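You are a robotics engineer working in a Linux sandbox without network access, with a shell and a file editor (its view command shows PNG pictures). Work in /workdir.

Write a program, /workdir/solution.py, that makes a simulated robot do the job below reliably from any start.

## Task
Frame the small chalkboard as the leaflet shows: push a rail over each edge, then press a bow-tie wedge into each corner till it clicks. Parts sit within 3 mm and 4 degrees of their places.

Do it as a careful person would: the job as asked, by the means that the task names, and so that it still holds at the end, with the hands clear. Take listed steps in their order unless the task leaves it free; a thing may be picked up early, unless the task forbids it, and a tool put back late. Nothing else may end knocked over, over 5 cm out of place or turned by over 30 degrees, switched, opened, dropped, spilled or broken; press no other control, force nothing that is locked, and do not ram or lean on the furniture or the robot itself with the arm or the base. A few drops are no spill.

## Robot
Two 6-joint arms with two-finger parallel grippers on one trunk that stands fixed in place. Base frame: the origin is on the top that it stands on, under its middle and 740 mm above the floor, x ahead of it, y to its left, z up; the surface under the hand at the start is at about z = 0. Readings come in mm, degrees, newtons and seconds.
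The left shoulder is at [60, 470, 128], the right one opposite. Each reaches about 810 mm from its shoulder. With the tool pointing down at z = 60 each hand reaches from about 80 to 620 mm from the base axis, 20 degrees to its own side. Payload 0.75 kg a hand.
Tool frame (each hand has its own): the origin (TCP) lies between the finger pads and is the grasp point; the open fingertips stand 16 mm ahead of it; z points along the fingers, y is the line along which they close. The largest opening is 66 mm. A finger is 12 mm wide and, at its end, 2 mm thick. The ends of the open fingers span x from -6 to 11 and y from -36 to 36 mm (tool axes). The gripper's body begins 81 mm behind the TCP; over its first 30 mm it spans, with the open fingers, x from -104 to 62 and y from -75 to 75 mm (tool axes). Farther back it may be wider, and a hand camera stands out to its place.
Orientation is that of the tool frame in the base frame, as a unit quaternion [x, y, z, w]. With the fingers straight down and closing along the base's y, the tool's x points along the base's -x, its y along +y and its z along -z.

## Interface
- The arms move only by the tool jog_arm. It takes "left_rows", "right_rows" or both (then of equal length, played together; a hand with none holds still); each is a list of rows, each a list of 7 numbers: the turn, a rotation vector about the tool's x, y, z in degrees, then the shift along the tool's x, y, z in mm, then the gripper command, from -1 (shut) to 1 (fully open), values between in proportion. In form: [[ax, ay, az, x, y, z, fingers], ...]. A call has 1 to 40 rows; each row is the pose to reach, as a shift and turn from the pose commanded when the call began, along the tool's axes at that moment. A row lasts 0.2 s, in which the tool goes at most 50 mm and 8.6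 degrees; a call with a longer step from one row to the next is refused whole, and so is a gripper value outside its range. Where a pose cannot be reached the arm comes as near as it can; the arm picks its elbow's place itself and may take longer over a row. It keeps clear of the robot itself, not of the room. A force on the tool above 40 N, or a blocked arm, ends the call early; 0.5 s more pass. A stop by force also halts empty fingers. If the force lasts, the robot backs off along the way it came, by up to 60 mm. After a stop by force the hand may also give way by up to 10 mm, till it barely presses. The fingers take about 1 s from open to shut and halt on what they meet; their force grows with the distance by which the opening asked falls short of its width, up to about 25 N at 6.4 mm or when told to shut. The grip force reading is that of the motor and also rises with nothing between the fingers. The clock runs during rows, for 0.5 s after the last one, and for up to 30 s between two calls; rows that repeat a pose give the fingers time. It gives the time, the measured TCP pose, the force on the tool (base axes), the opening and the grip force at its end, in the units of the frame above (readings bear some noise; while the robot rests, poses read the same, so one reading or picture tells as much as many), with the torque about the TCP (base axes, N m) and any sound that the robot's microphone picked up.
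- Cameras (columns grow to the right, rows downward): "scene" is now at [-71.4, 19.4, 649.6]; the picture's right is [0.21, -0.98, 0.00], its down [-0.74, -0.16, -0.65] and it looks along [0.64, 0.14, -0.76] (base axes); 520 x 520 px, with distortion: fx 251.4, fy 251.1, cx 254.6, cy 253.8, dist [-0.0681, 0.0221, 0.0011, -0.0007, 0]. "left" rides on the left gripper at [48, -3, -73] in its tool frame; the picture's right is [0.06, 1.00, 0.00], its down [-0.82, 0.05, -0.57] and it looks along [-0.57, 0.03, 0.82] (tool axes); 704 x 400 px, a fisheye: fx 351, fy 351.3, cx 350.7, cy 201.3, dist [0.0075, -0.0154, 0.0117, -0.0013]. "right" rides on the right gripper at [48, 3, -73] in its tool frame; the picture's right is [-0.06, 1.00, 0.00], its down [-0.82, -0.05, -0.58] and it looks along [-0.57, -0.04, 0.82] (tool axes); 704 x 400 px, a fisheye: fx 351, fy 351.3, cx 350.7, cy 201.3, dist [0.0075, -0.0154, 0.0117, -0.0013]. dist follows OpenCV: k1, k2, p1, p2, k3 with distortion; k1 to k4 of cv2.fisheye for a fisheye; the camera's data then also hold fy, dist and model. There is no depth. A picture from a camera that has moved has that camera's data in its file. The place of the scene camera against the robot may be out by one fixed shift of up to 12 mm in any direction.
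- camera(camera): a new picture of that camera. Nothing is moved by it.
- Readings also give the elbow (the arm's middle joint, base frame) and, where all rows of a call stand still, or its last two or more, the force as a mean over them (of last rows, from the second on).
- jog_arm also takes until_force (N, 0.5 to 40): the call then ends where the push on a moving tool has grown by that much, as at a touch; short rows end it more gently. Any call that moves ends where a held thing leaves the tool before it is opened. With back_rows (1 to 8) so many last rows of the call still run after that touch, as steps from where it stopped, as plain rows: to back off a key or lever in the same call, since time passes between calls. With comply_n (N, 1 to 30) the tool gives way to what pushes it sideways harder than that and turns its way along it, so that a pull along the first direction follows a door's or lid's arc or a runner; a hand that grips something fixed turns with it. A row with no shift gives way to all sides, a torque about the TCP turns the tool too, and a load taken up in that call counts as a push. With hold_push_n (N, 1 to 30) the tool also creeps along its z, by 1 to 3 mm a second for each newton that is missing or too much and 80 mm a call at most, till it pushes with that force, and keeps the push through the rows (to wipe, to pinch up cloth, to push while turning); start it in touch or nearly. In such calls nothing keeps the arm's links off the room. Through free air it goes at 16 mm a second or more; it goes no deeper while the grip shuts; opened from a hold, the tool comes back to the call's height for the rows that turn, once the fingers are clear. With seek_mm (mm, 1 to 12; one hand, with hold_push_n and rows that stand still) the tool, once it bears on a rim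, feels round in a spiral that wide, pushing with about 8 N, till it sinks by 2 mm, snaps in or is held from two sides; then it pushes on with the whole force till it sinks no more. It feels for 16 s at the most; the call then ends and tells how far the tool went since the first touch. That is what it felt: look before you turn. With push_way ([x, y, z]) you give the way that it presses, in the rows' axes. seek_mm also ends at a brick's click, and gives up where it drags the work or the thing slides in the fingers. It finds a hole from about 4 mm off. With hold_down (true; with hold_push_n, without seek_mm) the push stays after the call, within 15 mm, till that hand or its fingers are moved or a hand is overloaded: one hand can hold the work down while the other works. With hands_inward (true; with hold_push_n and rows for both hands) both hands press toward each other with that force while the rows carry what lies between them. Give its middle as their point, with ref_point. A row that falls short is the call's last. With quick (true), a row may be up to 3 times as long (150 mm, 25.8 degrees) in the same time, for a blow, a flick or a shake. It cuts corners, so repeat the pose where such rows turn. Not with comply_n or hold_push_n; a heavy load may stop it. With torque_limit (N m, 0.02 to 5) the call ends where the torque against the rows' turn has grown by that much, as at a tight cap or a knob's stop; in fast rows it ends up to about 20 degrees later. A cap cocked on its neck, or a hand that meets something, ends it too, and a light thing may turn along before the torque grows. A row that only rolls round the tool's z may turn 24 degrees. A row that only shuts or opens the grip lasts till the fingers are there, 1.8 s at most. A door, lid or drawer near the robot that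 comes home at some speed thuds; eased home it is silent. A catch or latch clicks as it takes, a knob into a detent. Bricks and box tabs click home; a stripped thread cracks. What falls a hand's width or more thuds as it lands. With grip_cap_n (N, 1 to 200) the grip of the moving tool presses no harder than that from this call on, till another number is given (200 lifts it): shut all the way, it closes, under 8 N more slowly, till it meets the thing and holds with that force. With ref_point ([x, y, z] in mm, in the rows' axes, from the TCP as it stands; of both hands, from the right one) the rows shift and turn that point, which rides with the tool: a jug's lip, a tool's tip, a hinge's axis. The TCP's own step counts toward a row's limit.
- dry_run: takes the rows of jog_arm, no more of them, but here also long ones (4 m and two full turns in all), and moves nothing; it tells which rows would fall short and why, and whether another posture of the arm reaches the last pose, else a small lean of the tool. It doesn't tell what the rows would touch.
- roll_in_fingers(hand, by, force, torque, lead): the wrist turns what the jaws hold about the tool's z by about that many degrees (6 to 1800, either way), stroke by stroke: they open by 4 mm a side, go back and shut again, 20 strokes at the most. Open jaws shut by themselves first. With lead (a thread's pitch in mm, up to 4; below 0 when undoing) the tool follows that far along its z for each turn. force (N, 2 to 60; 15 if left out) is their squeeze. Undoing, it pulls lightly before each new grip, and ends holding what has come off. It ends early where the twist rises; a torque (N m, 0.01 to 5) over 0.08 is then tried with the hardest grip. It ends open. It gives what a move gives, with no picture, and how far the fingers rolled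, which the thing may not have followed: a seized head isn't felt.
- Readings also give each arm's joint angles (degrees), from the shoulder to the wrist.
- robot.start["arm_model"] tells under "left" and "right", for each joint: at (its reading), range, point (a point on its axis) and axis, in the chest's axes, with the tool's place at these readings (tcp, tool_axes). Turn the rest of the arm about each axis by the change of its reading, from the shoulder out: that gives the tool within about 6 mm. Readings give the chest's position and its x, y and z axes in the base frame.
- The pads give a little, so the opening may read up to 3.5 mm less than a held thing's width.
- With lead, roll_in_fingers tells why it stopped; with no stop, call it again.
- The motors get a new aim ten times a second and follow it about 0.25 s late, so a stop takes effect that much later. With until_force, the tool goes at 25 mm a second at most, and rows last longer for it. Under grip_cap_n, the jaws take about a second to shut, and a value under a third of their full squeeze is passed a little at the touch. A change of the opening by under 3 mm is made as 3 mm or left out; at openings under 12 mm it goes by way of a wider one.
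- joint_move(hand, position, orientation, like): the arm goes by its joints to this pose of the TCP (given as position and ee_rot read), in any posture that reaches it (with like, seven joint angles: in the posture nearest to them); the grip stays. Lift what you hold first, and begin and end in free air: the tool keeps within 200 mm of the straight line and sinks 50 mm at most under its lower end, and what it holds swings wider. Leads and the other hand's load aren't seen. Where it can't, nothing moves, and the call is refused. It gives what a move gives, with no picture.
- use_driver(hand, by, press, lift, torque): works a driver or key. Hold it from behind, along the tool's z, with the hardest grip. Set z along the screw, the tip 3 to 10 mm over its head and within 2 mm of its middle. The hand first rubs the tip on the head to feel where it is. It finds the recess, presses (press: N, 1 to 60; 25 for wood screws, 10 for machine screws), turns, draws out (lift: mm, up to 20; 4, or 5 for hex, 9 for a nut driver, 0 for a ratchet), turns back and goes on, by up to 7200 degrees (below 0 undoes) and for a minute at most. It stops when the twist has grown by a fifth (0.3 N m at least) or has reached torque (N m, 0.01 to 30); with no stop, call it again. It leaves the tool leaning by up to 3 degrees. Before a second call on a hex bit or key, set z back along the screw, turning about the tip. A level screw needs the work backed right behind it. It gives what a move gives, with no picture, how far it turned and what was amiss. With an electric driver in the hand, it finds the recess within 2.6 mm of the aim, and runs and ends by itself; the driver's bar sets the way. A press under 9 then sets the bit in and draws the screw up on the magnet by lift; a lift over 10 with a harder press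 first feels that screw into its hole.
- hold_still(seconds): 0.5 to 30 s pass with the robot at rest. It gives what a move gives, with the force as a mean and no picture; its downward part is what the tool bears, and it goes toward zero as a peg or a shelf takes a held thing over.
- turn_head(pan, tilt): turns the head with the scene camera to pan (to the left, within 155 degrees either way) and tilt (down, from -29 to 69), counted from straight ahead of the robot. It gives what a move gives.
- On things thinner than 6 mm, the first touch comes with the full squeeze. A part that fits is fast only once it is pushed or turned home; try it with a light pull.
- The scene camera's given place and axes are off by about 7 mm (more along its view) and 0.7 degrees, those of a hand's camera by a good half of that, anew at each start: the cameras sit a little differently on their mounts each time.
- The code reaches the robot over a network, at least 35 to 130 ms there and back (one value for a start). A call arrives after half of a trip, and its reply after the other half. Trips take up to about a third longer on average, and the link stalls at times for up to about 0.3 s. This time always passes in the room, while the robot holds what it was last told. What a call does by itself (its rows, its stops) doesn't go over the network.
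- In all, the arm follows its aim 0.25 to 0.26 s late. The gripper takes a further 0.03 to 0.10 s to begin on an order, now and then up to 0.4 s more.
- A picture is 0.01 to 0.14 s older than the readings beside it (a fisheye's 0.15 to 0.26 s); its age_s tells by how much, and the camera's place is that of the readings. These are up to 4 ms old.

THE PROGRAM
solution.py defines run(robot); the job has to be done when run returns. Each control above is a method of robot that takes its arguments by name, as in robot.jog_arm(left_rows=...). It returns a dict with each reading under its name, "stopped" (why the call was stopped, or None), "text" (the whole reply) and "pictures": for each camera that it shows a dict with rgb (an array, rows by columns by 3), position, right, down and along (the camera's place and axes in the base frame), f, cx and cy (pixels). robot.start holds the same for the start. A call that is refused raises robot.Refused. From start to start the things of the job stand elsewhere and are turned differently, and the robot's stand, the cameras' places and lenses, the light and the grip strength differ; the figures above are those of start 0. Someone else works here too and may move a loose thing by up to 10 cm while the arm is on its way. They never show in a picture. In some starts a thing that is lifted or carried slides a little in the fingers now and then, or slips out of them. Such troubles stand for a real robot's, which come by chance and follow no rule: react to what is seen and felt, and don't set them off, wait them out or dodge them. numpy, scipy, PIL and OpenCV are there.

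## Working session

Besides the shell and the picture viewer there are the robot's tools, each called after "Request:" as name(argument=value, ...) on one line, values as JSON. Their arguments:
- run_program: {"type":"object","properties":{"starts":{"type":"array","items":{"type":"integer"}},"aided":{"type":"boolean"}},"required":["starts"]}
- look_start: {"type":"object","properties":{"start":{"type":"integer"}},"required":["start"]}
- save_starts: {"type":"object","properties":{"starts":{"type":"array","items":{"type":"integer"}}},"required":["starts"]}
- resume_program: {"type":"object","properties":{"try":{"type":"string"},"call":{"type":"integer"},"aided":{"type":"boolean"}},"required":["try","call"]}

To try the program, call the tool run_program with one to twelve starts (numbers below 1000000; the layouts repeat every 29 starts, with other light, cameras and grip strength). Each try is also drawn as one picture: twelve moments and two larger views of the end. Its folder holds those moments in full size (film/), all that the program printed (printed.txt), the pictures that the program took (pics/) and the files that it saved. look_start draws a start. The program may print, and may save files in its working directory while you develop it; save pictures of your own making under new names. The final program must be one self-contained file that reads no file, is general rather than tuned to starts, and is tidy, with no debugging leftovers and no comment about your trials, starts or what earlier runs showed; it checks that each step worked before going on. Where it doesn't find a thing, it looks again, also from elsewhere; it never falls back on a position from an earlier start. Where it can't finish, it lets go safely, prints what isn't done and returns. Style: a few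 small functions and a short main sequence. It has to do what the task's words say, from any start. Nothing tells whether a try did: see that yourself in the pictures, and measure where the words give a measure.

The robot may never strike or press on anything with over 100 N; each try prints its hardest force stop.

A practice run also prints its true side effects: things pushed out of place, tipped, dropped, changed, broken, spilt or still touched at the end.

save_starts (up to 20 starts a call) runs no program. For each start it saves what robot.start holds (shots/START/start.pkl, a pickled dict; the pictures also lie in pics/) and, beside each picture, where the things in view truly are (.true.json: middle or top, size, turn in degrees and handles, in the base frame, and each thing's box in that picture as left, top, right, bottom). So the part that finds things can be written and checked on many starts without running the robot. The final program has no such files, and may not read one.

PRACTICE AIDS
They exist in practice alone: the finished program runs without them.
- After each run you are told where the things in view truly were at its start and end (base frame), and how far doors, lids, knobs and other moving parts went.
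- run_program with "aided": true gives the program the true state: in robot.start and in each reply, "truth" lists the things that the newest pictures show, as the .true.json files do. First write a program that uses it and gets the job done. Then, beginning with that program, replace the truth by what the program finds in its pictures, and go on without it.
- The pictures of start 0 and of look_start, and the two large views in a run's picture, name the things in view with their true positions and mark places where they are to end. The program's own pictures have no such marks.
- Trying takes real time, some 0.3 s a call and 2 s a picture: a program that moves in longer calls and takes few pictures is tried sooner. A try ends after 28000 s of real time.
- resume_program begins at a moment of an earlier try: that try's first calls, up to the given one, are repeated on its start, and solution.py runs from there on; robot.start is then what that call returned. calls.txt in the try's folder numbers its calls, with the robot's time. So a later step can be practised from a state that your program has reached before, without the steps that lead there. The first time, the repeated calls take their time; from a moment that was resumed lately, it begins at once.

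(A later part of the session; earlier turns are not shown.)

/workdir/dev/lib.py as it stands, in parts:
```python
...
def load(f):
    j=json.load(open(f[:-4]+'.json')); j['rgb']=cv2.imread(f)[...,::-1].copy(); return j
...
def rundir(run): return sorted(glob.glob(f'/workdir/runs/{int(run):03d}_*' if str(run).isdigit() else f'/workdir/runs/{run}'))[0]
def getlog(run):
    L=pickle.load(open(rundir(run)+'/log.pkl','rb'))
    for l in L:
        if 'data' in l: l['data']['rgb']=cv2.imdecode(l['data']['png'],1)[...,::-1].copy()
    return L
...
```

```bash
cd /workdir; cut -c1-200 runs/015_start0/trace.txt; cd dev; python -c "
from lib import *
print([(l['call'],l['tag']) for l in getlog(15)])"
```

```text
569  fetch  W[447. 323. 168.] ([451.48 220.18 135.99] [451.48 220.18 315.99]) 17 (left)
569    easiest <28> W[447. 323. 168.] 17
571     -> (left [ 0.   4.  23.9]y90l0s0 [451.48 220.18 135.99]) 0.0s
573    look left W[447. 323. 168.]
574      measure True [0.87 0.48] W[447.02 326.58 170.17] jit 0.33 0.12
574     -> True 0.2s
574    grasp left W[447.02 326.58 170.17] [ 0.   4.  23.9]y90l0s0
575      . move True z 44.9 miss [1.97 0.63 4.99] [-0.31 -0.57  0.01] F [ 1.2 -0.2  3.2]
576      . move True z 44.9 miss [0.31 1.04 0.84] [ 0.05 -0.26 -0.12] F [ 0.9 -0.2  2.2]
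577      . move True z 44.9 miss [ 0.5  -2.17 -0.4 ] [-0.18  0.02  0.12] F [0.4 0.3 2.1]
578      . move True z 44.9 miss [0.2  0.47 0.54] [0.14 0.16 0.02] F [ 1.3 -1.5  2.3]
579      . move True z 23.9 miss [-1.55 -1.01 -0.2 ] [-0.13  0.04 -0.06] F [ 0.9 -1.1  3. ]
582    load [0.55 0.19] [-0.07 -1.09  0.95 -0.3  -1.98 -0.43] w 27.0
582  carry left [451.69 220.14 135.95] 22
584    load [0.63 0.4 ] [ 0.17 -0.24 -0.33 -0.02 -2.65 -0.01] w 27.0
584  measure True [0.86 0.  ] B[362.62 128.64   1.03] jit 0.14 0.03 [-0.5   0.28 -0.07] [-0.01 -0.09 -0.23] [-0.24 -0.73 -0.17] [-0.5  -0.01  0.  ]
584  gap [-0.53 -0.18 -0.17]
585  . move True z 55.7 miss [-0.81  0.44 -1.25] [ 0.3  -0.09 -0.15] F [ 1.  -0.9  2.8]
586  . move True z 55.7 miss [0.6  0.79 0.89] [-0.39 -0.05  0.3 ] F [ 1.4 -1.2  3.4]
587  . move True z 55.7 miss [ 0.29 -1.33 -1.98] [-0.05 -0.14 -0.15] F [ 0.5 -0.6  1.7]
588  . move True z 55.7 miss [-1.24  1.96  1.68] [ 0.24  0.01 -0.06] F [0.6 0.  2. ]
589  . move True z 55.7 miss [ 0.36 -1.56 -0.1 ] [ 0.04 -0.08 -0.17] F [ 1.9 -0.2  3.4]
590  load [0.58 0.34] [ 0.42 -0.14  1.89  0.13 -0.12  0.28] w 27.0
590  measure True [0.74 0.  ] B[362.62 128.64   1.03] jit 0.13 0.04 [-0.48  0.32 -0.07] [ 0.02 -0.15 -0.24] [-0.29 -0.8  -0.16] [-0.52  0.02 -0.01]
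590  gap [-0.55 -0.2  -0.15]
590  hold [-0.12  7.42 25.53]y90l-5s-0
591  . move True z 50.0 miss [-0.23  0.57 -1.12] [0.03 0.18 0.25] F [ 0.4 -1.1  2. ]
592  . move True z 50.0 miss [-0.47  0.26  2.24] [ 0.13 -0.   -0.29] F [ 2.  -0.9  1. ]
593  . move True z 50.0 miss [ 0.61  0.13 -0.62] [-0.18 -0.17  0.25] F [ 1.6 -0.9  2.8]
594  . move True z 50.0 miss [ 0.47 -0.1  -0.24] [ 0.08  0.09 -0.12] F [ 1.7 -0.5  2.6]
595  . move True z 50.0 miss [-0.51  0.23  0.22] [-0.14  0.24  0.19] F [ 1.5 -0.4  2.3]
596  load [0.42 0.2 ] [-0.27  0.02  0.59  0.08  0.05  0.11] w 27.0
596  measure True [0.88 0.  ] B[362.62 128.64   1.03] jit 0.09 0.02 [-0.47  0.3  -0.07] [ 0.   -0.15 -0.24] [-0.3  -0.78 -0.15] [-0.5   0.03 -0.01]
596  rel [0.57 0.49 0.09] 24.086383891247873
597  . move True z 48.0 miss [ 0.12 -0.33 -0.74] [ 0.04 -0.07 -0.1 ] F [ 1.3 -0.5  1.6]
598  . move True z 46.5 miss [ 0.33 -0.49  0.25] [-0.01 -0.22 -0.09] F [ 0.7 -1.5  3.2]
599  . move True z 45.0 miss [ 0.13 -0.2   0.66] [ 0.05 -0.07 -0.08] F [0.9 0.3 2.5]
600  . move True z 43.5 miss [-0.18  0.11  0.85] [ 0.16 -0.02 -0.06] F [-3.1  1.1  3.1]
601  . move True z 42.0 miss [ 0.28 -0.07  0.5 ] [-0.1  -0.03  0.06] F [0.7 0.1 5.8]
602  release left 17
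606  w 0.0
607  . move True z 57.5 miss [-0.24 -1.44 -0.08] [ 0.01 -0.29 -0.2 ] F [ 1.9 -0.6  2.8]
608  . move True z 57.5 miss [ 0.19 -0.43  0.71] [-0.21  0.11  0.15] F [ 0.6 -0.4  3. ]
609  . move True z 57.5 miss [ 0.75  1.02 -0.55] [-0.01 -0.06  0.17] F [ 1.9 -0.7  2.8]
610  . move True z 57.5 miss [ 0.12  0.36 -0.04] [ 0.2   0.31 -0.36] F [0.3 0.4 2. ]
611  . move True z 52.5 miss [-0.63  0.56 -1.24] [0.07 0.09 0.23] F [ 1.3 -1.6  3.2]
612  . move True z 50.5 miss [ 0.53 -0.07  0.48] [-0.18 -0.17 -0.39] F [ 1.9 -1.3  1.7]
613  . move True z 48.5 miss [ 0.17 -0.01  1.59] [ 0.19 -0.36 -0.37] F [0.4 0.3 1.8]
614  . move True z 46.5 miss [2.05 0.94 0.85] [-0.18 -0.44  0.63] F [-1.1  0.4  2.2]
615  . move True z 44.5 miss [ 0.04 -0.75 -0.46] [ 0.12 -0.17 -0.68] F [ 1.9 -1.5  2.2]
616  . move True z 42.5 miss [ 0.38 -0.46  1.09] [-0.15 -0.18  0.2 ] F [-1.5 -0.3  3.8]
617  . move True z 40.5 miss [ 0.59 -0.55  2.89] [-0.15 -0.18 -0.31] F [-0.7 -1.7 10.1]
618  . move True z 38.5 miss [ 0.81 -0.54  4.7 ] [-0.25 -0.23  0.05] F [-1.8 -0.6 11.3]
619  . move True z 36.5 miss [ 1.   -0.41  6.38] [-0.21 -0.33  0.16] F [-2.2 -0.9 14.6]
620    # None ['heard: snap']
620  . move True z 34.5 miss [ 1.36 -0.6   7.58] [-0.56 -0.9   0.33] F [ 0.4 -2.7 18. ]
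622  . move True z 92.0 miss [ 0.76 -0.87  8.54] [-0.56 -0.93 -0.36] F [ 0.3  0.3 -4.6]
625  truth [('rail', 358, 219, 11, -180, 0), ('rail', 358, 35, 11, 0, 0), ('rail', 266, 127, 11, -90, 0), ('rail', 451, 127, 11, 90, 0), ('edge', 491, 461, 7, 8, 0), ('edge', 449, 217, 20, 90, 0), ('e
625  fetch  W[498. 464.  60.] ([ 271.47  217.25 -134.01] [271.47 217.25  45.99]) 17 (left)
625    easiest <28> W[498. 464.  60.] 17
627     -> (left [ 0.   4.  23.9]y90l0s0 [ 271.47  217.25 -134.01]) 0.0s
630    look left W[498. 464.  60.]
631      measure True [0.67 0.56] W[493.48 464.02  53.18] jit 0.11 0.08
631     -> True 0.2s
631    grasp left W[493.48 464.02  53.18] [ 0.   4.  23.9]y90l0s0
632      . move True z 44.9 miss [ 0.7  -1.92 -0.15] [-0.1   0.09 -0.15] F [1.6 0.  2.6]
633      . move True z 44.9 miss [0.84 0.53 0.2 ] [-0.3  -0.23  0.26] F [0.9 1.  3.2]
634      . move True z 44.9 miss [-1.43 -0.95 -0.87] [0.02 0.06 0.02] F [-0.9 -0.3  2.5]
635      . move True z 44.9 miss [-0.04 -0.13  0.13] [0.01 0.05 0.11] F [ 1.4 -0.3  2.1]
636      . move True z 23.9 miss [ 1.17 -0.02  0.83] [ 0.04  0.18 -0.42] F [ 1.3 -0.6  2.6]
639    load [0.64 0.33] [ 0.42 -0.23  0.3  -0.09 -3.24 -0.19] w 27.0
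639  carry left [ 271.83  217.55 -134.1 ] 22
641    load [0.64 0.4 ] [ 0.05 -0.01 -0.2  -0.13  0.06 -0.02] w 27.0
641  measure True [0.95 0.  ] B[362.94 128.59   1.02] jit 0.19 0.07 [-0.54  0.51 -0.03] [-0.08 -0.19 -0.27] [-0.41 -0.75 -0.29] [-1.31  0.21  0.07]
641  gap [0.07 1.15 0.1 ]
642  . move True z 55.3 miss [1.34 2.65 0.07] [ 0.51 -0.5   0.08] F [ 0.9 -0.6  2.3]
643  . move True z 55.3 miss [-0.44  0.16 -0.1 ] [ 0.03 -0.09 -0.26] F [ 0.9 -0.6  3.3]
644  load [0.56 0.35] [ 0.01 -0.02  0.26 -0.06  0.24  0.08] w 27.0
644  measure True [0.74 0.  ] B[362.92 128.59   1.02] jit 0.19 0.05 [-0.35  0.45  0.02] [-0.11 -0.3  -0.31] [-0.51 -0.69 -0.31] [-1.24  0.35  0.08]
644  gap [0.   1.17 0.06]
644  hold [-0.07  4.76 23.54]y89l-3s-0
645  . move True z 48.0 miss [ 0.55  0.59 -0.27] [ 0.04 -0.05  0.24] F [1.5 0.1 2.6]
646  . move True z 48.0 miss [ 0.36 -0.98  0.41] [-0.02 -0.14 -0.38] F [ 0.5 -1.1  3.2]
647  . move True z 48.0 miss [-0.62  0.15  0.07] [-0.18  0.03  0.1 ] F [ 0.6 -0.3  3.4]
648  . move True z 48.0 miss [0.06 0.88 0.28] [ 0.43  0.07 -0.19] F [ 0.4 -0.6  2.9]
649  . move True z 48.0 miss [ 0.12 -0.27 -1.87] [-0.09 -0.12  0.12] F [ 0.1 -0.3  3.1]
[(574, 'look'), (582, 'fetch'), (584, 'carry'), (590, 'insert'), (596, 'insert'), (602, 'insert'), (605, 'insert'), (621, 'insert'), (624, 'insert'), (631, 'look'), (639, 'fetch'), (641, 'carry'), (644, 'insert')]
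```

```bash
cd /workdir/dev && python -c "
from lib import *
M=pickle.load(open(rundir(15)+'/mov.pkl','rb'))
for m in M:
    if 574<m['call']<650: print(m['call'],'lag',m['q']-m['cmd'],'miss',m['q']-m['goals'][-1],'dq',m['goals'][-1]-(m['goals'][-2] if len(m['goals'])>1 else m['q0']))
l=getlog(15)[3]; print({k:v for k,v in l['reply'].items() if k.startswith('left')}); print({k:v for k,v in l['data'].items() if k not in('rgb','png')})
"; cat ctl0.py
```

```text
575 lag [-0.34 -0.43 -0.46 -0.04  0.41 -0.46] miss [-0.22 -0.56 -0.21  0.09  0.13 -0.26] dq [ 0.6   1.08  0.92  0.6  -2.    0.6 ]
576 lag [-0.42 -0.64 -0.3  -0.2   0.25 -0.58] miss [-0.08 -0.21  0.16 -0.16 -0.16 -0.12] dq [ 0.6   1.08  0.92  0.6  -2.    0.6 ]
577 lag [-0.25 -0.43 -0.55  0.    0.23 -0.39] miss [ 0.17  0.21 -0.25  0.2  -0.01  0.2 ] dq [ 0.6   1.08  0.92  0.6  -2.    0.6 ]
578 lag [-0.28 -0.36 -0.78 -0.09  0.59 -0.36] miss [-0.03  0.07 -0.22 -0.09  0.35  0.03] dq [ 0.6   1.08  0.92  0.6  -2.    0.6 ]
579 lag [-0.14 -0.5  -0.48  0.08  0.44 -0.37] miss [ 0.14 -0.15  0.3   0.16 -0.15 -0.01] dq [ 0.03  1.98  1.61  0.09 -3.79 -0.03]
581 lag [-0.09  1.59  0.65  0.   -0.36 -0.25] miss [-0.02 -0.9  -0.15  0.11 -0.08 -0.06] dq [ 0.   -3.06 -2.8   0.    5.86 -0.  ]
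583 lag [-0.27 -0.74  1.04  0.17 -0.56  0.06] miss [ 0.01 -0.41  0.24  0.04 -0.28 -0.14] dq [0. 0. 0. 0. 0. 0.]
585 lag [-0.14 -0.32 -0.49 -0.21  0.42 -0.22] miss [ 0.14 -0.01  0.29 -0.34 -0.17  0.14] dq [ 0.6   0.87  1.03 -0.6  -1.89  0.6 ]
586 lag [-0.39 -0.54 -0.32  0.1   0.2  -0.27] miss [-0.25 -0.22  0.17  0.3  -0.22 -0.05] dq [ 0.6   0.87  1.03 -0.6  -1.89  0.6 ]
587 lag [-0.26 -0.31 -0.3   0.04 -0.2  -0.23] miss [ 0.13  0.23  0.03 -0.06 -0.4   0.03] dq [ 0.6   0.87  1.03 -0.6  -1.89  0.6 ]
588 lag [-0.28 -0.73  0.07 -0.16 -0.   -0.26] miss [-0.03 -0.42  0.36 -0.2   0.2  -0.03] dq [ 0.6   0.87  1.03 -0.6  -1.89  0.6 ]
589 lag [-0.12 -0.54 -0.22 -0.24  0.05 -0.24] miss [ 0.17  0.19 -0.29 -0.09  0.06  0.02] dq [ 0.6   0.87  1.03 -0.6  -1.89  0.6 ]
591 lag [-0.2  -0.43 -0.18 -0.15  0.08 -0.11] miss [-0.08  0.11  0.04  0.09  0.02  0.14] dq [ 0.6   0.9   0.98 -0.6  -1.88  0.6 ]
592 lag [-0.15 -0.67 -0.24 -0.25  0.43 -0.34] miss [ 0.05 -0.24 -0.06 -0.1   0.35 -0.23] dq [ 0.6   0.9   0.98 -0.6  -1.88  0.6 ]
593 lag [-0.22 -0.68 -0.08 -0.21  0.06 -0.15] miss [-0.08 -0.02  0.16  0.03 -0.37  0.19] dq [ 0.6   0.9   0.98 -0.6  -1.88  0.6 ]
594 lag [-0.24 -0.52 -0.31 -0.22  0.23 -0.3 ] miss [-0.02  0.16 -0.23 -0.01  0.17 -0.15] dq [ 0.6   0.9   0.98 -0.6  -1.88  0.6 ]
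595 lag [-0.33 -0.55 -0.31  0.06  0.38 -0.33] miss [-0.09 -0.04  0.    0.28  0.15 -0.03] dq [ 0.6   0.9   0.98 -0.6  -1.88  0.6 ]
597 lag [-0.28 -0.46 -0.3  -0.03  0.25 -0.32] miss [ 0.06  0.09  0.01 -0.09 -0.13  0.01] dq [ 0.1   0.19  0.16 -0.29 -0.46  0.06]
598 lag [-0.2  -0.5  -0.28 -0.17  0.09 -0.26] miss [ 0.08 -0.03  0.02 -0.14 -0.16  0.06] dq [-0.06  0.03  0.1   0.08 -0.1   0.02]
599 lag [-0.15 -0.58 -0.36 -0.17  0.17 -0.26] miss [ 0.05 -0.03 -0.08 -0.09  0.08 -0.  ] dq [-0.08  0.15  0.1   0.13 -0.07 -0.04]
600 lag [-0.09 -0.61 -0.38 -0.32  0.59 -0.21] miss [ 0.06 -0.06 -0.07 -0.15  0.21  0.05] dq [-0.05  0.15  0.19  0.08 -0.31  0.03]
601 lag [-0.13 -0.59 -0.35 -0.02  0.38 -0.22] miss [-0.04 -0.04 -0.04  0.07 -0.   -0.01] dq [-0.06  0.18  0.18  0.14 -0.44 -0.02]
604 lag [-0.46  1.58  0.76 -0.02 -0.28 -0.17] miss [-0.12 -1.14 -0.04  0.06 -0.   -0.37] dq [ 0.38 -2.38 -3.19  0.19  5.58 -0.18]
607 lag [-0.1  -0.58 -0.23 -0.14  0.11 -0.19] miss [ 0.24 -0.03  0.07 -0.2  -0.27  0.14] dq [ 0.6   0.86  1.04 -0.6  -1.89  0.6 ]
608 lag [-0.17 -0.59 -0.39  0.11  0.23 -0.22] miss [-0.07 -0.   -0.16  0.26  0.12 -0.03] dq [ 0.6   0.86  1.04 -0.6  -1.89  0.6 ]
609 lag [-0.31 -0.56 -0.31  0.08  0.09 -0.17] miss [-0.14  0.02  0.08 -0.04 -0.15  0.05] dq [ 0.6   0.86  1.04 -0.6  -1.89  0.6 ]
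610 lag [-0.36 -0.37 -0.63  0.12  0.54 -0.64] miss [-0.05  0.19 -0.32  0.04  0.46 -0.47] dq [ 0.6   0.86  1.04 -0.6  -1.89  0.6 ]
611 lag [-0.37 -0.34 -0.42  0.1   0.44 -0.4 ] miss [-0.01  0.03  0.21 -0.01 -0.1   0.24] dq [ 0.05  0.18  0.72 -0.07 -1.24  0.54]
612 lag [-0.43 -0.49 -0.32  0.15  0.29 -0.24] miss [-0.05 -0.12  0.1   0.05 -0.26 -0.44] dq [ 0.01  0.12 -0.05  0.   -0.21 -0.21]
613 lag [-0.28 -0.59 -0.26 -0.25  0.25 -0.7 ] miss [ 0.14 -0.22  0.07 -0.4  -0.03 -0.06] dq [ 0.05  0.28  0.05 -0.06 -0.05  0.47]
614 lag [-0.07 -0.48 -0.23 -0.22  0.21 -0.18] miss [-0.19 -0.12  0.03 -0.14 -0.33  0.52] dq [-0.14  0.38  0.09  0.39 -0.28  0.09]
615 lag [-0.21 -0.32 -0.2  -0.3   0.03 -0.22] miss [ 0.15  0.05  0.03 -0.22 -0.18 -0.42] dq [ 0.19  0.28  0.12  0.13  0.03 -0.49]
616 lag [ 0.13 -0.44 -0.22 -0.07  0.47 -0.42] miss [ 0.01 -0.12 -0.02  0.01 -0.07  0.21] dq [-0.15  0.11  0.12  0.2  -0.12  0.45]
617 lag [ 0.14 -0.61 -0.81 -0.05  0.72 -0.13] miss [ 0.01 -0.25 -0.18  0.03  0.17 -0.33] dq [-0.01  0.28  0.17 -0.02 -0.23 -0.18]
618 lag [ 0.1  -0.78 -0.91  0.05  0.9  -0.69] miss [-0.03 -0.42 -0.28  0.09  0.36 -0.05] dq [-0.01  0.42  0.32 -0.04 -0.48  0.36]
619 lag [ 0.09 -0.93 -1.01  0.04  1.11 -0.59] miss [-0.02 -0.57 -0.37 -0.01  0.56  0.1 ] dq [ 0.03  0.58  0.42 -0.11 -0.66  0.08]
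620 lag [ 0.08 -1.35 -0.53 -0.06  0.41 -0.2 ] miss [-0.   -0.99  0.1  -0.1  -0.14  0.38] dq [ 0.02  0.74  0.51 -0.01 -0.87 -0.07]
622 lag [-0.3   1.71  0.7  -0.18 -0.3  -0.06] miss [ 0.07 -0.99 -0.1  -0.1  -0.02 -0.26] dq [ 0.37 -2.5  -3.01  0.19  5.52 -0.17]
629 lag [-0.09 -0.19 -0.07  0.09  0.15 -0.9 ] miss [-0.21  0.22 -0.87  0.17  0.43 -0.27] dq [0. 0. 0. 0. 0. 0.]
632 lag [-0.16 -0.22 -0.89  0.03  0.71 -0.63] miss [ 0.21  0.18 -0.26  0.11  0.17  0.01] dq [ 0.6   1.03  0.92  0.6  -1.95  0.6 ]
633 lag [-0.37 -0.23 -0.91  0.37  0.51 -0.73] miss [-0.21 -0.02 -0.02  0.34 -0.2  -0.11] dq [ 0.6   1.03  0.92  0.6  -1.95  0.6 ]
634 lag [-0.23 -0.36 -0.52  0.34  0.3  -0.57] miss [ 0.14 -0.12  0.39 -0.02 -0.21  0.17] dq [ 0.6   1.03  0.92  0.6  -1.95  0.6 ]
635 lag [-0.2  -0.34 -0.57  0.33  0.39 -0.43] miss [ 0.02  0.01 -0.05 -0.01  0.09  0.14] dq [ 0.6   1.03  0.92  0.6  -1.95  0.6 ]
636 lag [-0.18 -0.12 -1.1   0.28  0.89 -0.18] miss [ 0.02  0.21 -0.53 -0.05  0.5  -0.38] dq [-0.02  1.94  1.44  0.01 -3.44 -0.14]
638 lag [-0.15  1.83  0.37  0.44 -0.24 -0.75] miss [ 0.02 -0.75 -0.43  0.14  0.04 -0.6 ] dq [ 0.   -2.9  -2.82  0.    5.71 -0.  ]
640 lag [-0.32 -0.62  0.74 -0.26 -0.24  0.05] miss [-0.11 -0.14 -0.06 -0.59  0.04 -0.15] dq [0. 0. 0. 0. 0. 0.]
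642 lag [-0.25 -0.6  -0.37 -0.49  0.42  0.06] miss [-0.05 -0.15  0.2  -0.82  0.03  0.49] dq [ 0.6   1.23  1.03  0.6  -2.26  0.6 ]
643 lag [-0.15 -0.67 -0.25 -0.6   0.34 -0.04] miss [ 0.1  -0.07  0.12 -0.11 -0.08 -0.09] dq [ 0.6   1.23  1.03  0.6  -2.26  0.6 ]
645 lag [-0.25 -0.65 -0.21 -0.67  0.28  0.14] miss [-0.1   0.01  0.04 -0.06 -0.06  0.17] dq [ 0.6   1.28  0.97  0.6  -2.26  0.6 ]
646 lag [-0.13 -0.6  -0.38 -0.8   0.3  -0.05] miss [ 0.13  0.05 -0.17 -0.13  0.02 -0.18] dq [ 0.6   1.28  0.97  0.6  -2.26  0.6 ]
647 lag [-0.15 -0.76 -0.18 -0.63  0.14 -0.06] miss [-0.02 -0.16  0.2   0.17 -0.16 -0.02] dq [ 0.6   1.28  0.97  0.6  -2.26  0.6 ]
648 lag [-0.11 -0.68 -0.35 -0.9   0.59 -0.06] miss [ 0.03  0.08 -0.17 -0.27  0.45 -0.  ] dq [ 0.6   1.28  0.97  0.6  -2.26  0.6 ]
649 lag [-0.08 -0.51 -0.15 -0.93  0.08  0.09] miss [ 0.03  0.16  0.2  -0.03 -0.51  0.16] dq [ 0.6   1.28  0.97  0.6  -2.26  0.6 ]
{'left_position': [445.8, 209.5, 57.0], 'left_ee_rot': [0.922, 0.379, 0.067, -0.034], 'left_ft_force': [1.9, -0.2, 3.4], 'left_moment': [0.04, 0.13, 0.02], 'left_gripper_width': 27.0, 'left_finger_force': 25.2, 'left_joint angles': [37.7, 26.3, 0.0, 86.5, -9.4, 67.0, -94.0], 'left_elbow': [207.0, 355.8, 371.0], "left joints allow a turn about the tool's z of": [80.0, -270.0]}
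{'position': array([470.6, 236.9, 136.4]), 'right': array([ 0.74, -0.67, -0.  ]), 'down': array([-0.6 , -0.67,  0.45]), 'along': array([-0.3 , -0.33, -0.9 ]), 'f': 351.0, 'cx': 350.7, 'cy': 201.3, 'fy': 351.3, 'dist': array([ 0.01, -0.02,  0.01, -0.  ]), 'model': 'fisheye', 'age_s': 0.183}
IDX=[0,1,3,4,5,6]
class Hand:
    def __init__(s,robot,name,dq):
        s.robot,s.name,s.side=robot,name,1 if name=='left' else -1
        s.dq=np.array(dq,float); s.grip=1.0; s.read(robot.start); s.cmd=s.raw; s.lag=np.zeros(6); s.bias=np.zeros((2,6))
    def read(s,r):
        s.r=r; s.raw=np.array(r[s.name+'_position'],float),Rot.from_quat(r[s.name+'_ee_rot']).as_matrix()
        s.q=ik(s.side,*s.raw); s.p,s.R=fk(s.side,s.q+s.dq); s.f=np.array(r[s.name+'_ft_force']); s.w=r[s.name+'_gripper_width']
    def edge(s,q):
        g=(UP[0]*np.cos(np.radians(q[1]))+UP[2]*np.sin(np.radians(q[1])))/300
        up=np.array([-.12,-.1+.45*g,-.25,-.13,-.28,-.2]); dn=np.array([.12,max(.9,1.55+2*g),.8,.13,.28,.2])
        return up+s.bias[0],dn+s.bias[1]
    def send(s,qs,**kw):
        p0,R0=s.cmd; rows=[]
        for q in qs:
            p,R=fk(s.side,q); rows.append([*map(float,rv(R0.T@R)),*map(float,R0.T@(p-p0)),float(s.grip)])
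        r=s.robot.jog_arm(**{s.name+'_rows':rows},**kw); s.read(r)
        s.cmd=s.raw if r['stopped'] else (p,R)
        r.pop('truth',None); MOV.append((s.name,qs,r))
        return r
    def glide(s,p,R=None,step=20,ang=5,hold=1,learn=True,**kw):
        R=s.R if R is None else R; p=np.array(p,float); a=rv(R@s.R.T)
        n=int(min(38,max(1,np.ceil(np.linalg.norm(p-s.p)/step),np.ceil(np.linalg.norm(a)/ang))))
        last=s.q; lag=s.q-ik(s.side,*s.cmd); qs=[]; way=np.zeros(6)
        for k in range(1,n+1):
            q=ik(s.side,s.p+(p-s.p)*k/n,mat(a*k/n)@s.R)-s.dq; up,dn=s.edge(q); d=q-last
            mv=abs(d)>.05; way=np.where(mv,np.sign(d),way); last=np.where(mv,q,last)
            lag=np.where(way>0,up,np.where(way<0,dn,lag)); qs.append(q-lag)
        r=s.send(qs+[qs[-1]]*hold,**kw)
        if learn and not r['stopped']:
            e=np.clip(s.q-q,-.5,.5)
            s.bias[0]+=.6*e*(way>0); s.bias[1]+=.6*e*(way<0)
        return r
    def settle(s,p,R,tol=.7,**kw):
        es=[]
        for k in range(5):
            s.glide(p,R,**kw); es.append(round(float(np.linalg.norm(s.p-p)),1))
            if es[-1]<tol: break
        print('settle',np.round(p),es,rv(R@s.R.T).round(1))
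    def fingers(s,g,n=6):
        s.grip=g; return s.send([ik(s.side,*s.cmd)]*n)
    def jm(s,p,R):
        p,R=fk(s.side,ik(s.side,np.array(p,float),R)-s.dq)
        r=s.robot.joint_move(hand=s.name,position=p.tolist(),orientation=Rot.from_matrix(R).as_quat().tolist()); s.read(r); s.cmd=p,R
    def pic(s,tag=''):
        r=s.robot.camera(camera=s.name); LOG.append((tag,s.name,r,s.r)); return r
MOV=[]
def truth(robot,names=('rail','board')):
    r=robot.camera(camera='scene')
    print('  truth',[(t['name'][-4:],t['centre'],t['yaw'],t['tilt']) for t in r['truth'] if t['name'].endswith(names)])
def snd(r): return [l for l in r['text'].split('\n') if not l.startswith(('left_','right_','chest','head','time_s'))]
def run(robot):
    try: main(robot)
    finally: dump(); pickle.dump((MOV,robot.start),open('mov.pkl','wb'))
```

```bash
cd /workdir; ls; ls runs dev src; wc -l src/*.py; cat build.sh; cat src/a_geometry.py src/b_shapes.py
```

```text
__pycache__
build.sh
dev
pics
runs
shots
solution.py
src
start0
dev:
base.py
cal5.pkl
cal5b.pkl
ctl0.py
e1.py
e2.py
e3.py
e4.py
e5.py
e6.py
e7.py
e8.py
fit0.py
hooks.py
k1.py
kin0.py
kin1.py
l3.png
l5.png
l9.png
lay.py
lay2.py
lay3.py
lib.py
m1.png
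m2.png
mksnap.sh
mont.py
sc0.png
sc12.png
sc24.png
snap.py
sub.py
t1.py
t10.py
t11.py
t12.py
t13.py
t14.py
t15.py
t16.py
t17.py
t18.py
t19.py
t2.py
t20.py
t21.py
t3.py
t4.py
t5.py
t6.py
t7.py
t8.py
t9.py
v.py
vis0.py

runs:
003_start2
004_start2
005_start0
006_start0
006_start1
006_start4
007_start0
008_start0
009_start0
010_start0
011_start0
012_start0
013_start0
014_start0
015_start0

src:
a_geometry.py
b_shapes.py
c_pictures.py
d_world.py
e_arm.py
f_finding.py
g_handling.py
h_job.py
i_main.py
  101 src/a_geometry.py
   75 src/b_shapes.py
  176 src/c_pictures.py
  143 src/d_world.py
  181 src/e_arm.py
  112 src/f_finding.py
  198 src/g_handling.py
   77 src/h_job.py
   26 src/i_main.py
 1089 total
#!/bin/bash
cd /workdir; cat src/[a-y]_*.py "$@" > solution.py; python -m py_compile solution.py && wc -l solution.py
"""Frames the chalkboard: four rails over its edges, then a wedge into each corner.

The head camera finds the parts. Each hand camera calibrates its arm on the board and
measures every part again before and after it is touched. The left hand assembles; the
right hand only brings over what the left cannot reach. Units: mm, degrees, newtons.
"""
import contextlib
import itertools

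import cv2
import numpy as np
from scipy.linalg import block_diag
from scipy.ndimage import distance_transform_edt, gaussian_filter1d, map_coordinates
from scipy.spatial import ConvexHull
from scipy.spatial.transform import Rotation


class Trouble(Exception):
    """A step did not work."""


# ---------------------------------------------------------------- geometry

def turn(vector):
    return cv2.Rodrigues(np.radians(np.asarray(vector, float)))[0]


def rotvec(R):
    return Rotation.from_matrix(R).as_rotvec(degrees=True)


def rx(a):
    return turn([a, 0, 0])


def ry(a):
    return turn([0, a, 0])


def rz(a):
    return turn([0, 0, a])


def wrap(a, period=360):
    return (a + period / 2) % period - period / 2


def bearing(v):
    return np.degrees(np.arctan2(v[1], v[0]))


def norm(v):
    return np.linalg.norm(v, axis=-1)


def on_mat(pose, z=0.0):
    """The point at height z over a pose (x, y, yaw)."""
    return np.array([pose[0], pose[1], z])


def shifted(pose, x, y, yaw=0.0):
    """The pose that lies at (x, y, yaw) as seen from the given one."""
    return pose + rz(pose[2]) @ [x, y, yaw]


def relative(pose, to):
    x, y, yaw = rz(-to[2]) @ (pose - to)
    return np.array([x, y, wrap(yaw)])


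UP = np.array([0.0, 0.0, 1.0])
DOWN = np.diag([-1.0, 1.0, -1.0])
SHOULDER = np.array([60.0, 470.0, 128.0])
UPPER_ARM = np.array([59.55, 0.0, 300.04])
FOREARM, HAND = 300.0, 199.75
FLANGE = ry(-90) @ DOWN


def forward(side, q):
    """Tool position and axes at the joint angles q; side is 1 (left) or -1."""
    base = rz(-side * q[0])
    fore = base @ ry(q[1] + q[2] - 90)
    R = fore @ rx(-side * q[3]) @ ry(q[4]) @ rx(-side * q[5]) @ FLANGE
    wrist = SHOULDER * [1, side, 1] + base @ ry(q[1]) @ UPPER_ARM + FOREARM * fore[:, 0]
    return wrist + HAND * R[:, 2], R


def inverse(side, p, R):
    """Joint angles for a tool pose; beyond its reach the arm is stretched out."""
    d = p - HAND * R[:, 2] - SHOULDER * [1, side, 1]
    upper = norm(UPPER_ARM)
    span = min(norm(d), upper + FOREARM - 1e-6)
    crank = np.arctan2(UPPER_ARM[0], UPPER_ARM[2])
    lift = np.arccos((upper**2 + span**2 - FOREARM**2) / (2 * upper * span))
    bend = np.arccos((upper**2 + FOREARM**2 - span**2) / (2 * upper * FOREARM))
    q2, q3 = np.degrees([np.arctan2(norm(d[:2]), d[2]) - lift - crank, np.pi - bend + crank])
    M = (rz(bearing(d)) @ ry(q2 + q3 - 90)).T @ R @ FLANGE.T
    return np.array([-side * bearing(d), q2, q3, -side * bearing([-M[2, 0], M[1, 0]]),
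                     np.degrees(np.arccos(M[0, 0])), -side * bearing([M[0, 2], M[0, 1]])])


# ---------------------------------------------------------------- shapes

class Shape:
    """Points along the edges of a thing made of convex pieces, to be fitted to pictures."""

    def __init__(self, material, pieces, spacing, footprint=None, rims=()):
        self.material, self.footprint = material, footprint
        self.hull = np.unique(ConvexHull(np.vstack(pieces)).equations.round(4), axis=0)
        edges = []
        for corners in map(np.array, pieces):
            hull = ConvexHull(corners)
            faces = hull.equations[:, :3]
            for i, k in itertools.product(range(len(faces)), range(3)):
                j = hull.neighbors[i, k]
                if j > i and faces[i] @ faces[j] < 0.9999:
                    edges.append((*corners[np.delete(hull.simplices[i], k)], faces[i], faces[j], False))
        for rim in map(np.array, rims):
            for a, b in zip(rim, rim[1:]):
                inward = rim.mean(0) - (a + b) / 2
                edges.append((a, b, UP, inward / norm(inward) - UP, True))
        rows = []
        for a, b, *rest in edges:
            n = max(1, int(norm(b - a) / (2 if rest[-1] else spacing)))
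            rows += [(a + (b - a) * (k + 0.5) / n, (b - a) / norm(b - a), *rest) for k in range(n)]
        self.points, self.along, self.face, self.next_face, self.is_rim = map(np.array, zip(*rows))

    def outline(self, eye):
        """Which of the points lie on a contour as seen from eye."""
        sight = eye - self.points
        return self.is_rim | ((sight * self.face).sum(1) * (sight * self.next_face).sum(1) < 0)

    def distance(self, points):
        """About how far points in the shape's frame are outside it."""
        return (points @ self.hull[:, :3].T + self.hull[:, 3]).max(-1)

    def hides(self, points, eye):
        """Which of the points are behind the shape or right beside it, as seen from eye."""
        rate = (eye - points) @ self.hull[:, :3].T + 1e-9
        crossing = (1.5 - points @ self.hull[:, :3].T - self.hull[:, 3]) / rate
        return np.where(rate < 0, crossing, 0).max(1).clip(0) < np.where(rate > 0, crossing, 1).min(1)


def pocket_rim(end):
    """Rim of the half socket in the mitre at one end (1 or -1) of a rail."""
    corners = [(5.25, 0), (9.2, 14.2), (-9.2, 14.2), (-5.25, 0)]
    return [[end * x, y, 22] for x, y, _ in (shifted(np.array([90, 2, 135]), *c) for c in corners)]


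def wedge_half(end):
    """Corners of one half of a wedge, which is chamfered above and below."""
    return [[end * x, sign * (4.9 + x * 0.29 - inset), z] for z, inset in ((0, 1.4), (1.4, 0), (12.5, 0), (13.8, 1.3))
            for x in (0, 13.9 - inset) for sign in (-1, 1)]


def finger_tip(sign, width):
    """Corners of the last 30 mm of a finger, in the tool frame."""
    return [[x, sign * (width / 2 + y), z]
            for xs, ys, z in [((9.1, -0.8), (-0.56, 1.06), 16), ((14.4, -14.1), (3.56, 16.5), -14)]
            for x in xs for y in ys]


RAIL_PROFILE = [(-18, 0), (18, 0), (18, 19.8), (15.8, 22), (-15.8, 22), (-18, 19.8)]
BOARD = Shape('slate', [list(itertools.product((-80, 80), (-80, 80), (6, 10)))], 5,
              [(-80, -80), (80, -80), (80, 80), (-80, 80)])
RAIL = Shape('brown', [[(end * (92 - y), y, z) for end in (-1, 1) for y, z in RAIL_PROFILE]], 4,
             [(-110, -18), (110, -18), (74, 18), (-74, 18)], [pocket_rim(1), pocket_rim(-1)])
WEDGE = Shape('walnut', [wedge_half(1), wedge_half(-1)], 1.5,
              [(-14, -9), (0, -5), (14, -9), (14, 9), (0, 5), (-14, 9)])
FINGERS = Shape('dark', [finger_tip(sign, 66) for sign in (-1, 1)], 2)
TIP = np.array([4.0, 0.0, 17.9])
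HAND_POINTS = np.array([(x, sign * y, z) for sign in (-1, 1) for x, y, z in [
    (4, 27, 10), (-14, 37, -14), (14, 37, -14), (-28, 43, -60), (28, 43, -60), (-25, 75, -81), (25, 75, -81),
    (62, 10, -73), (-65, 35, -100), (-104, 35, -105), (-104, 35, -145), (45, 45, -200), (-45, 45, -200)]])
```

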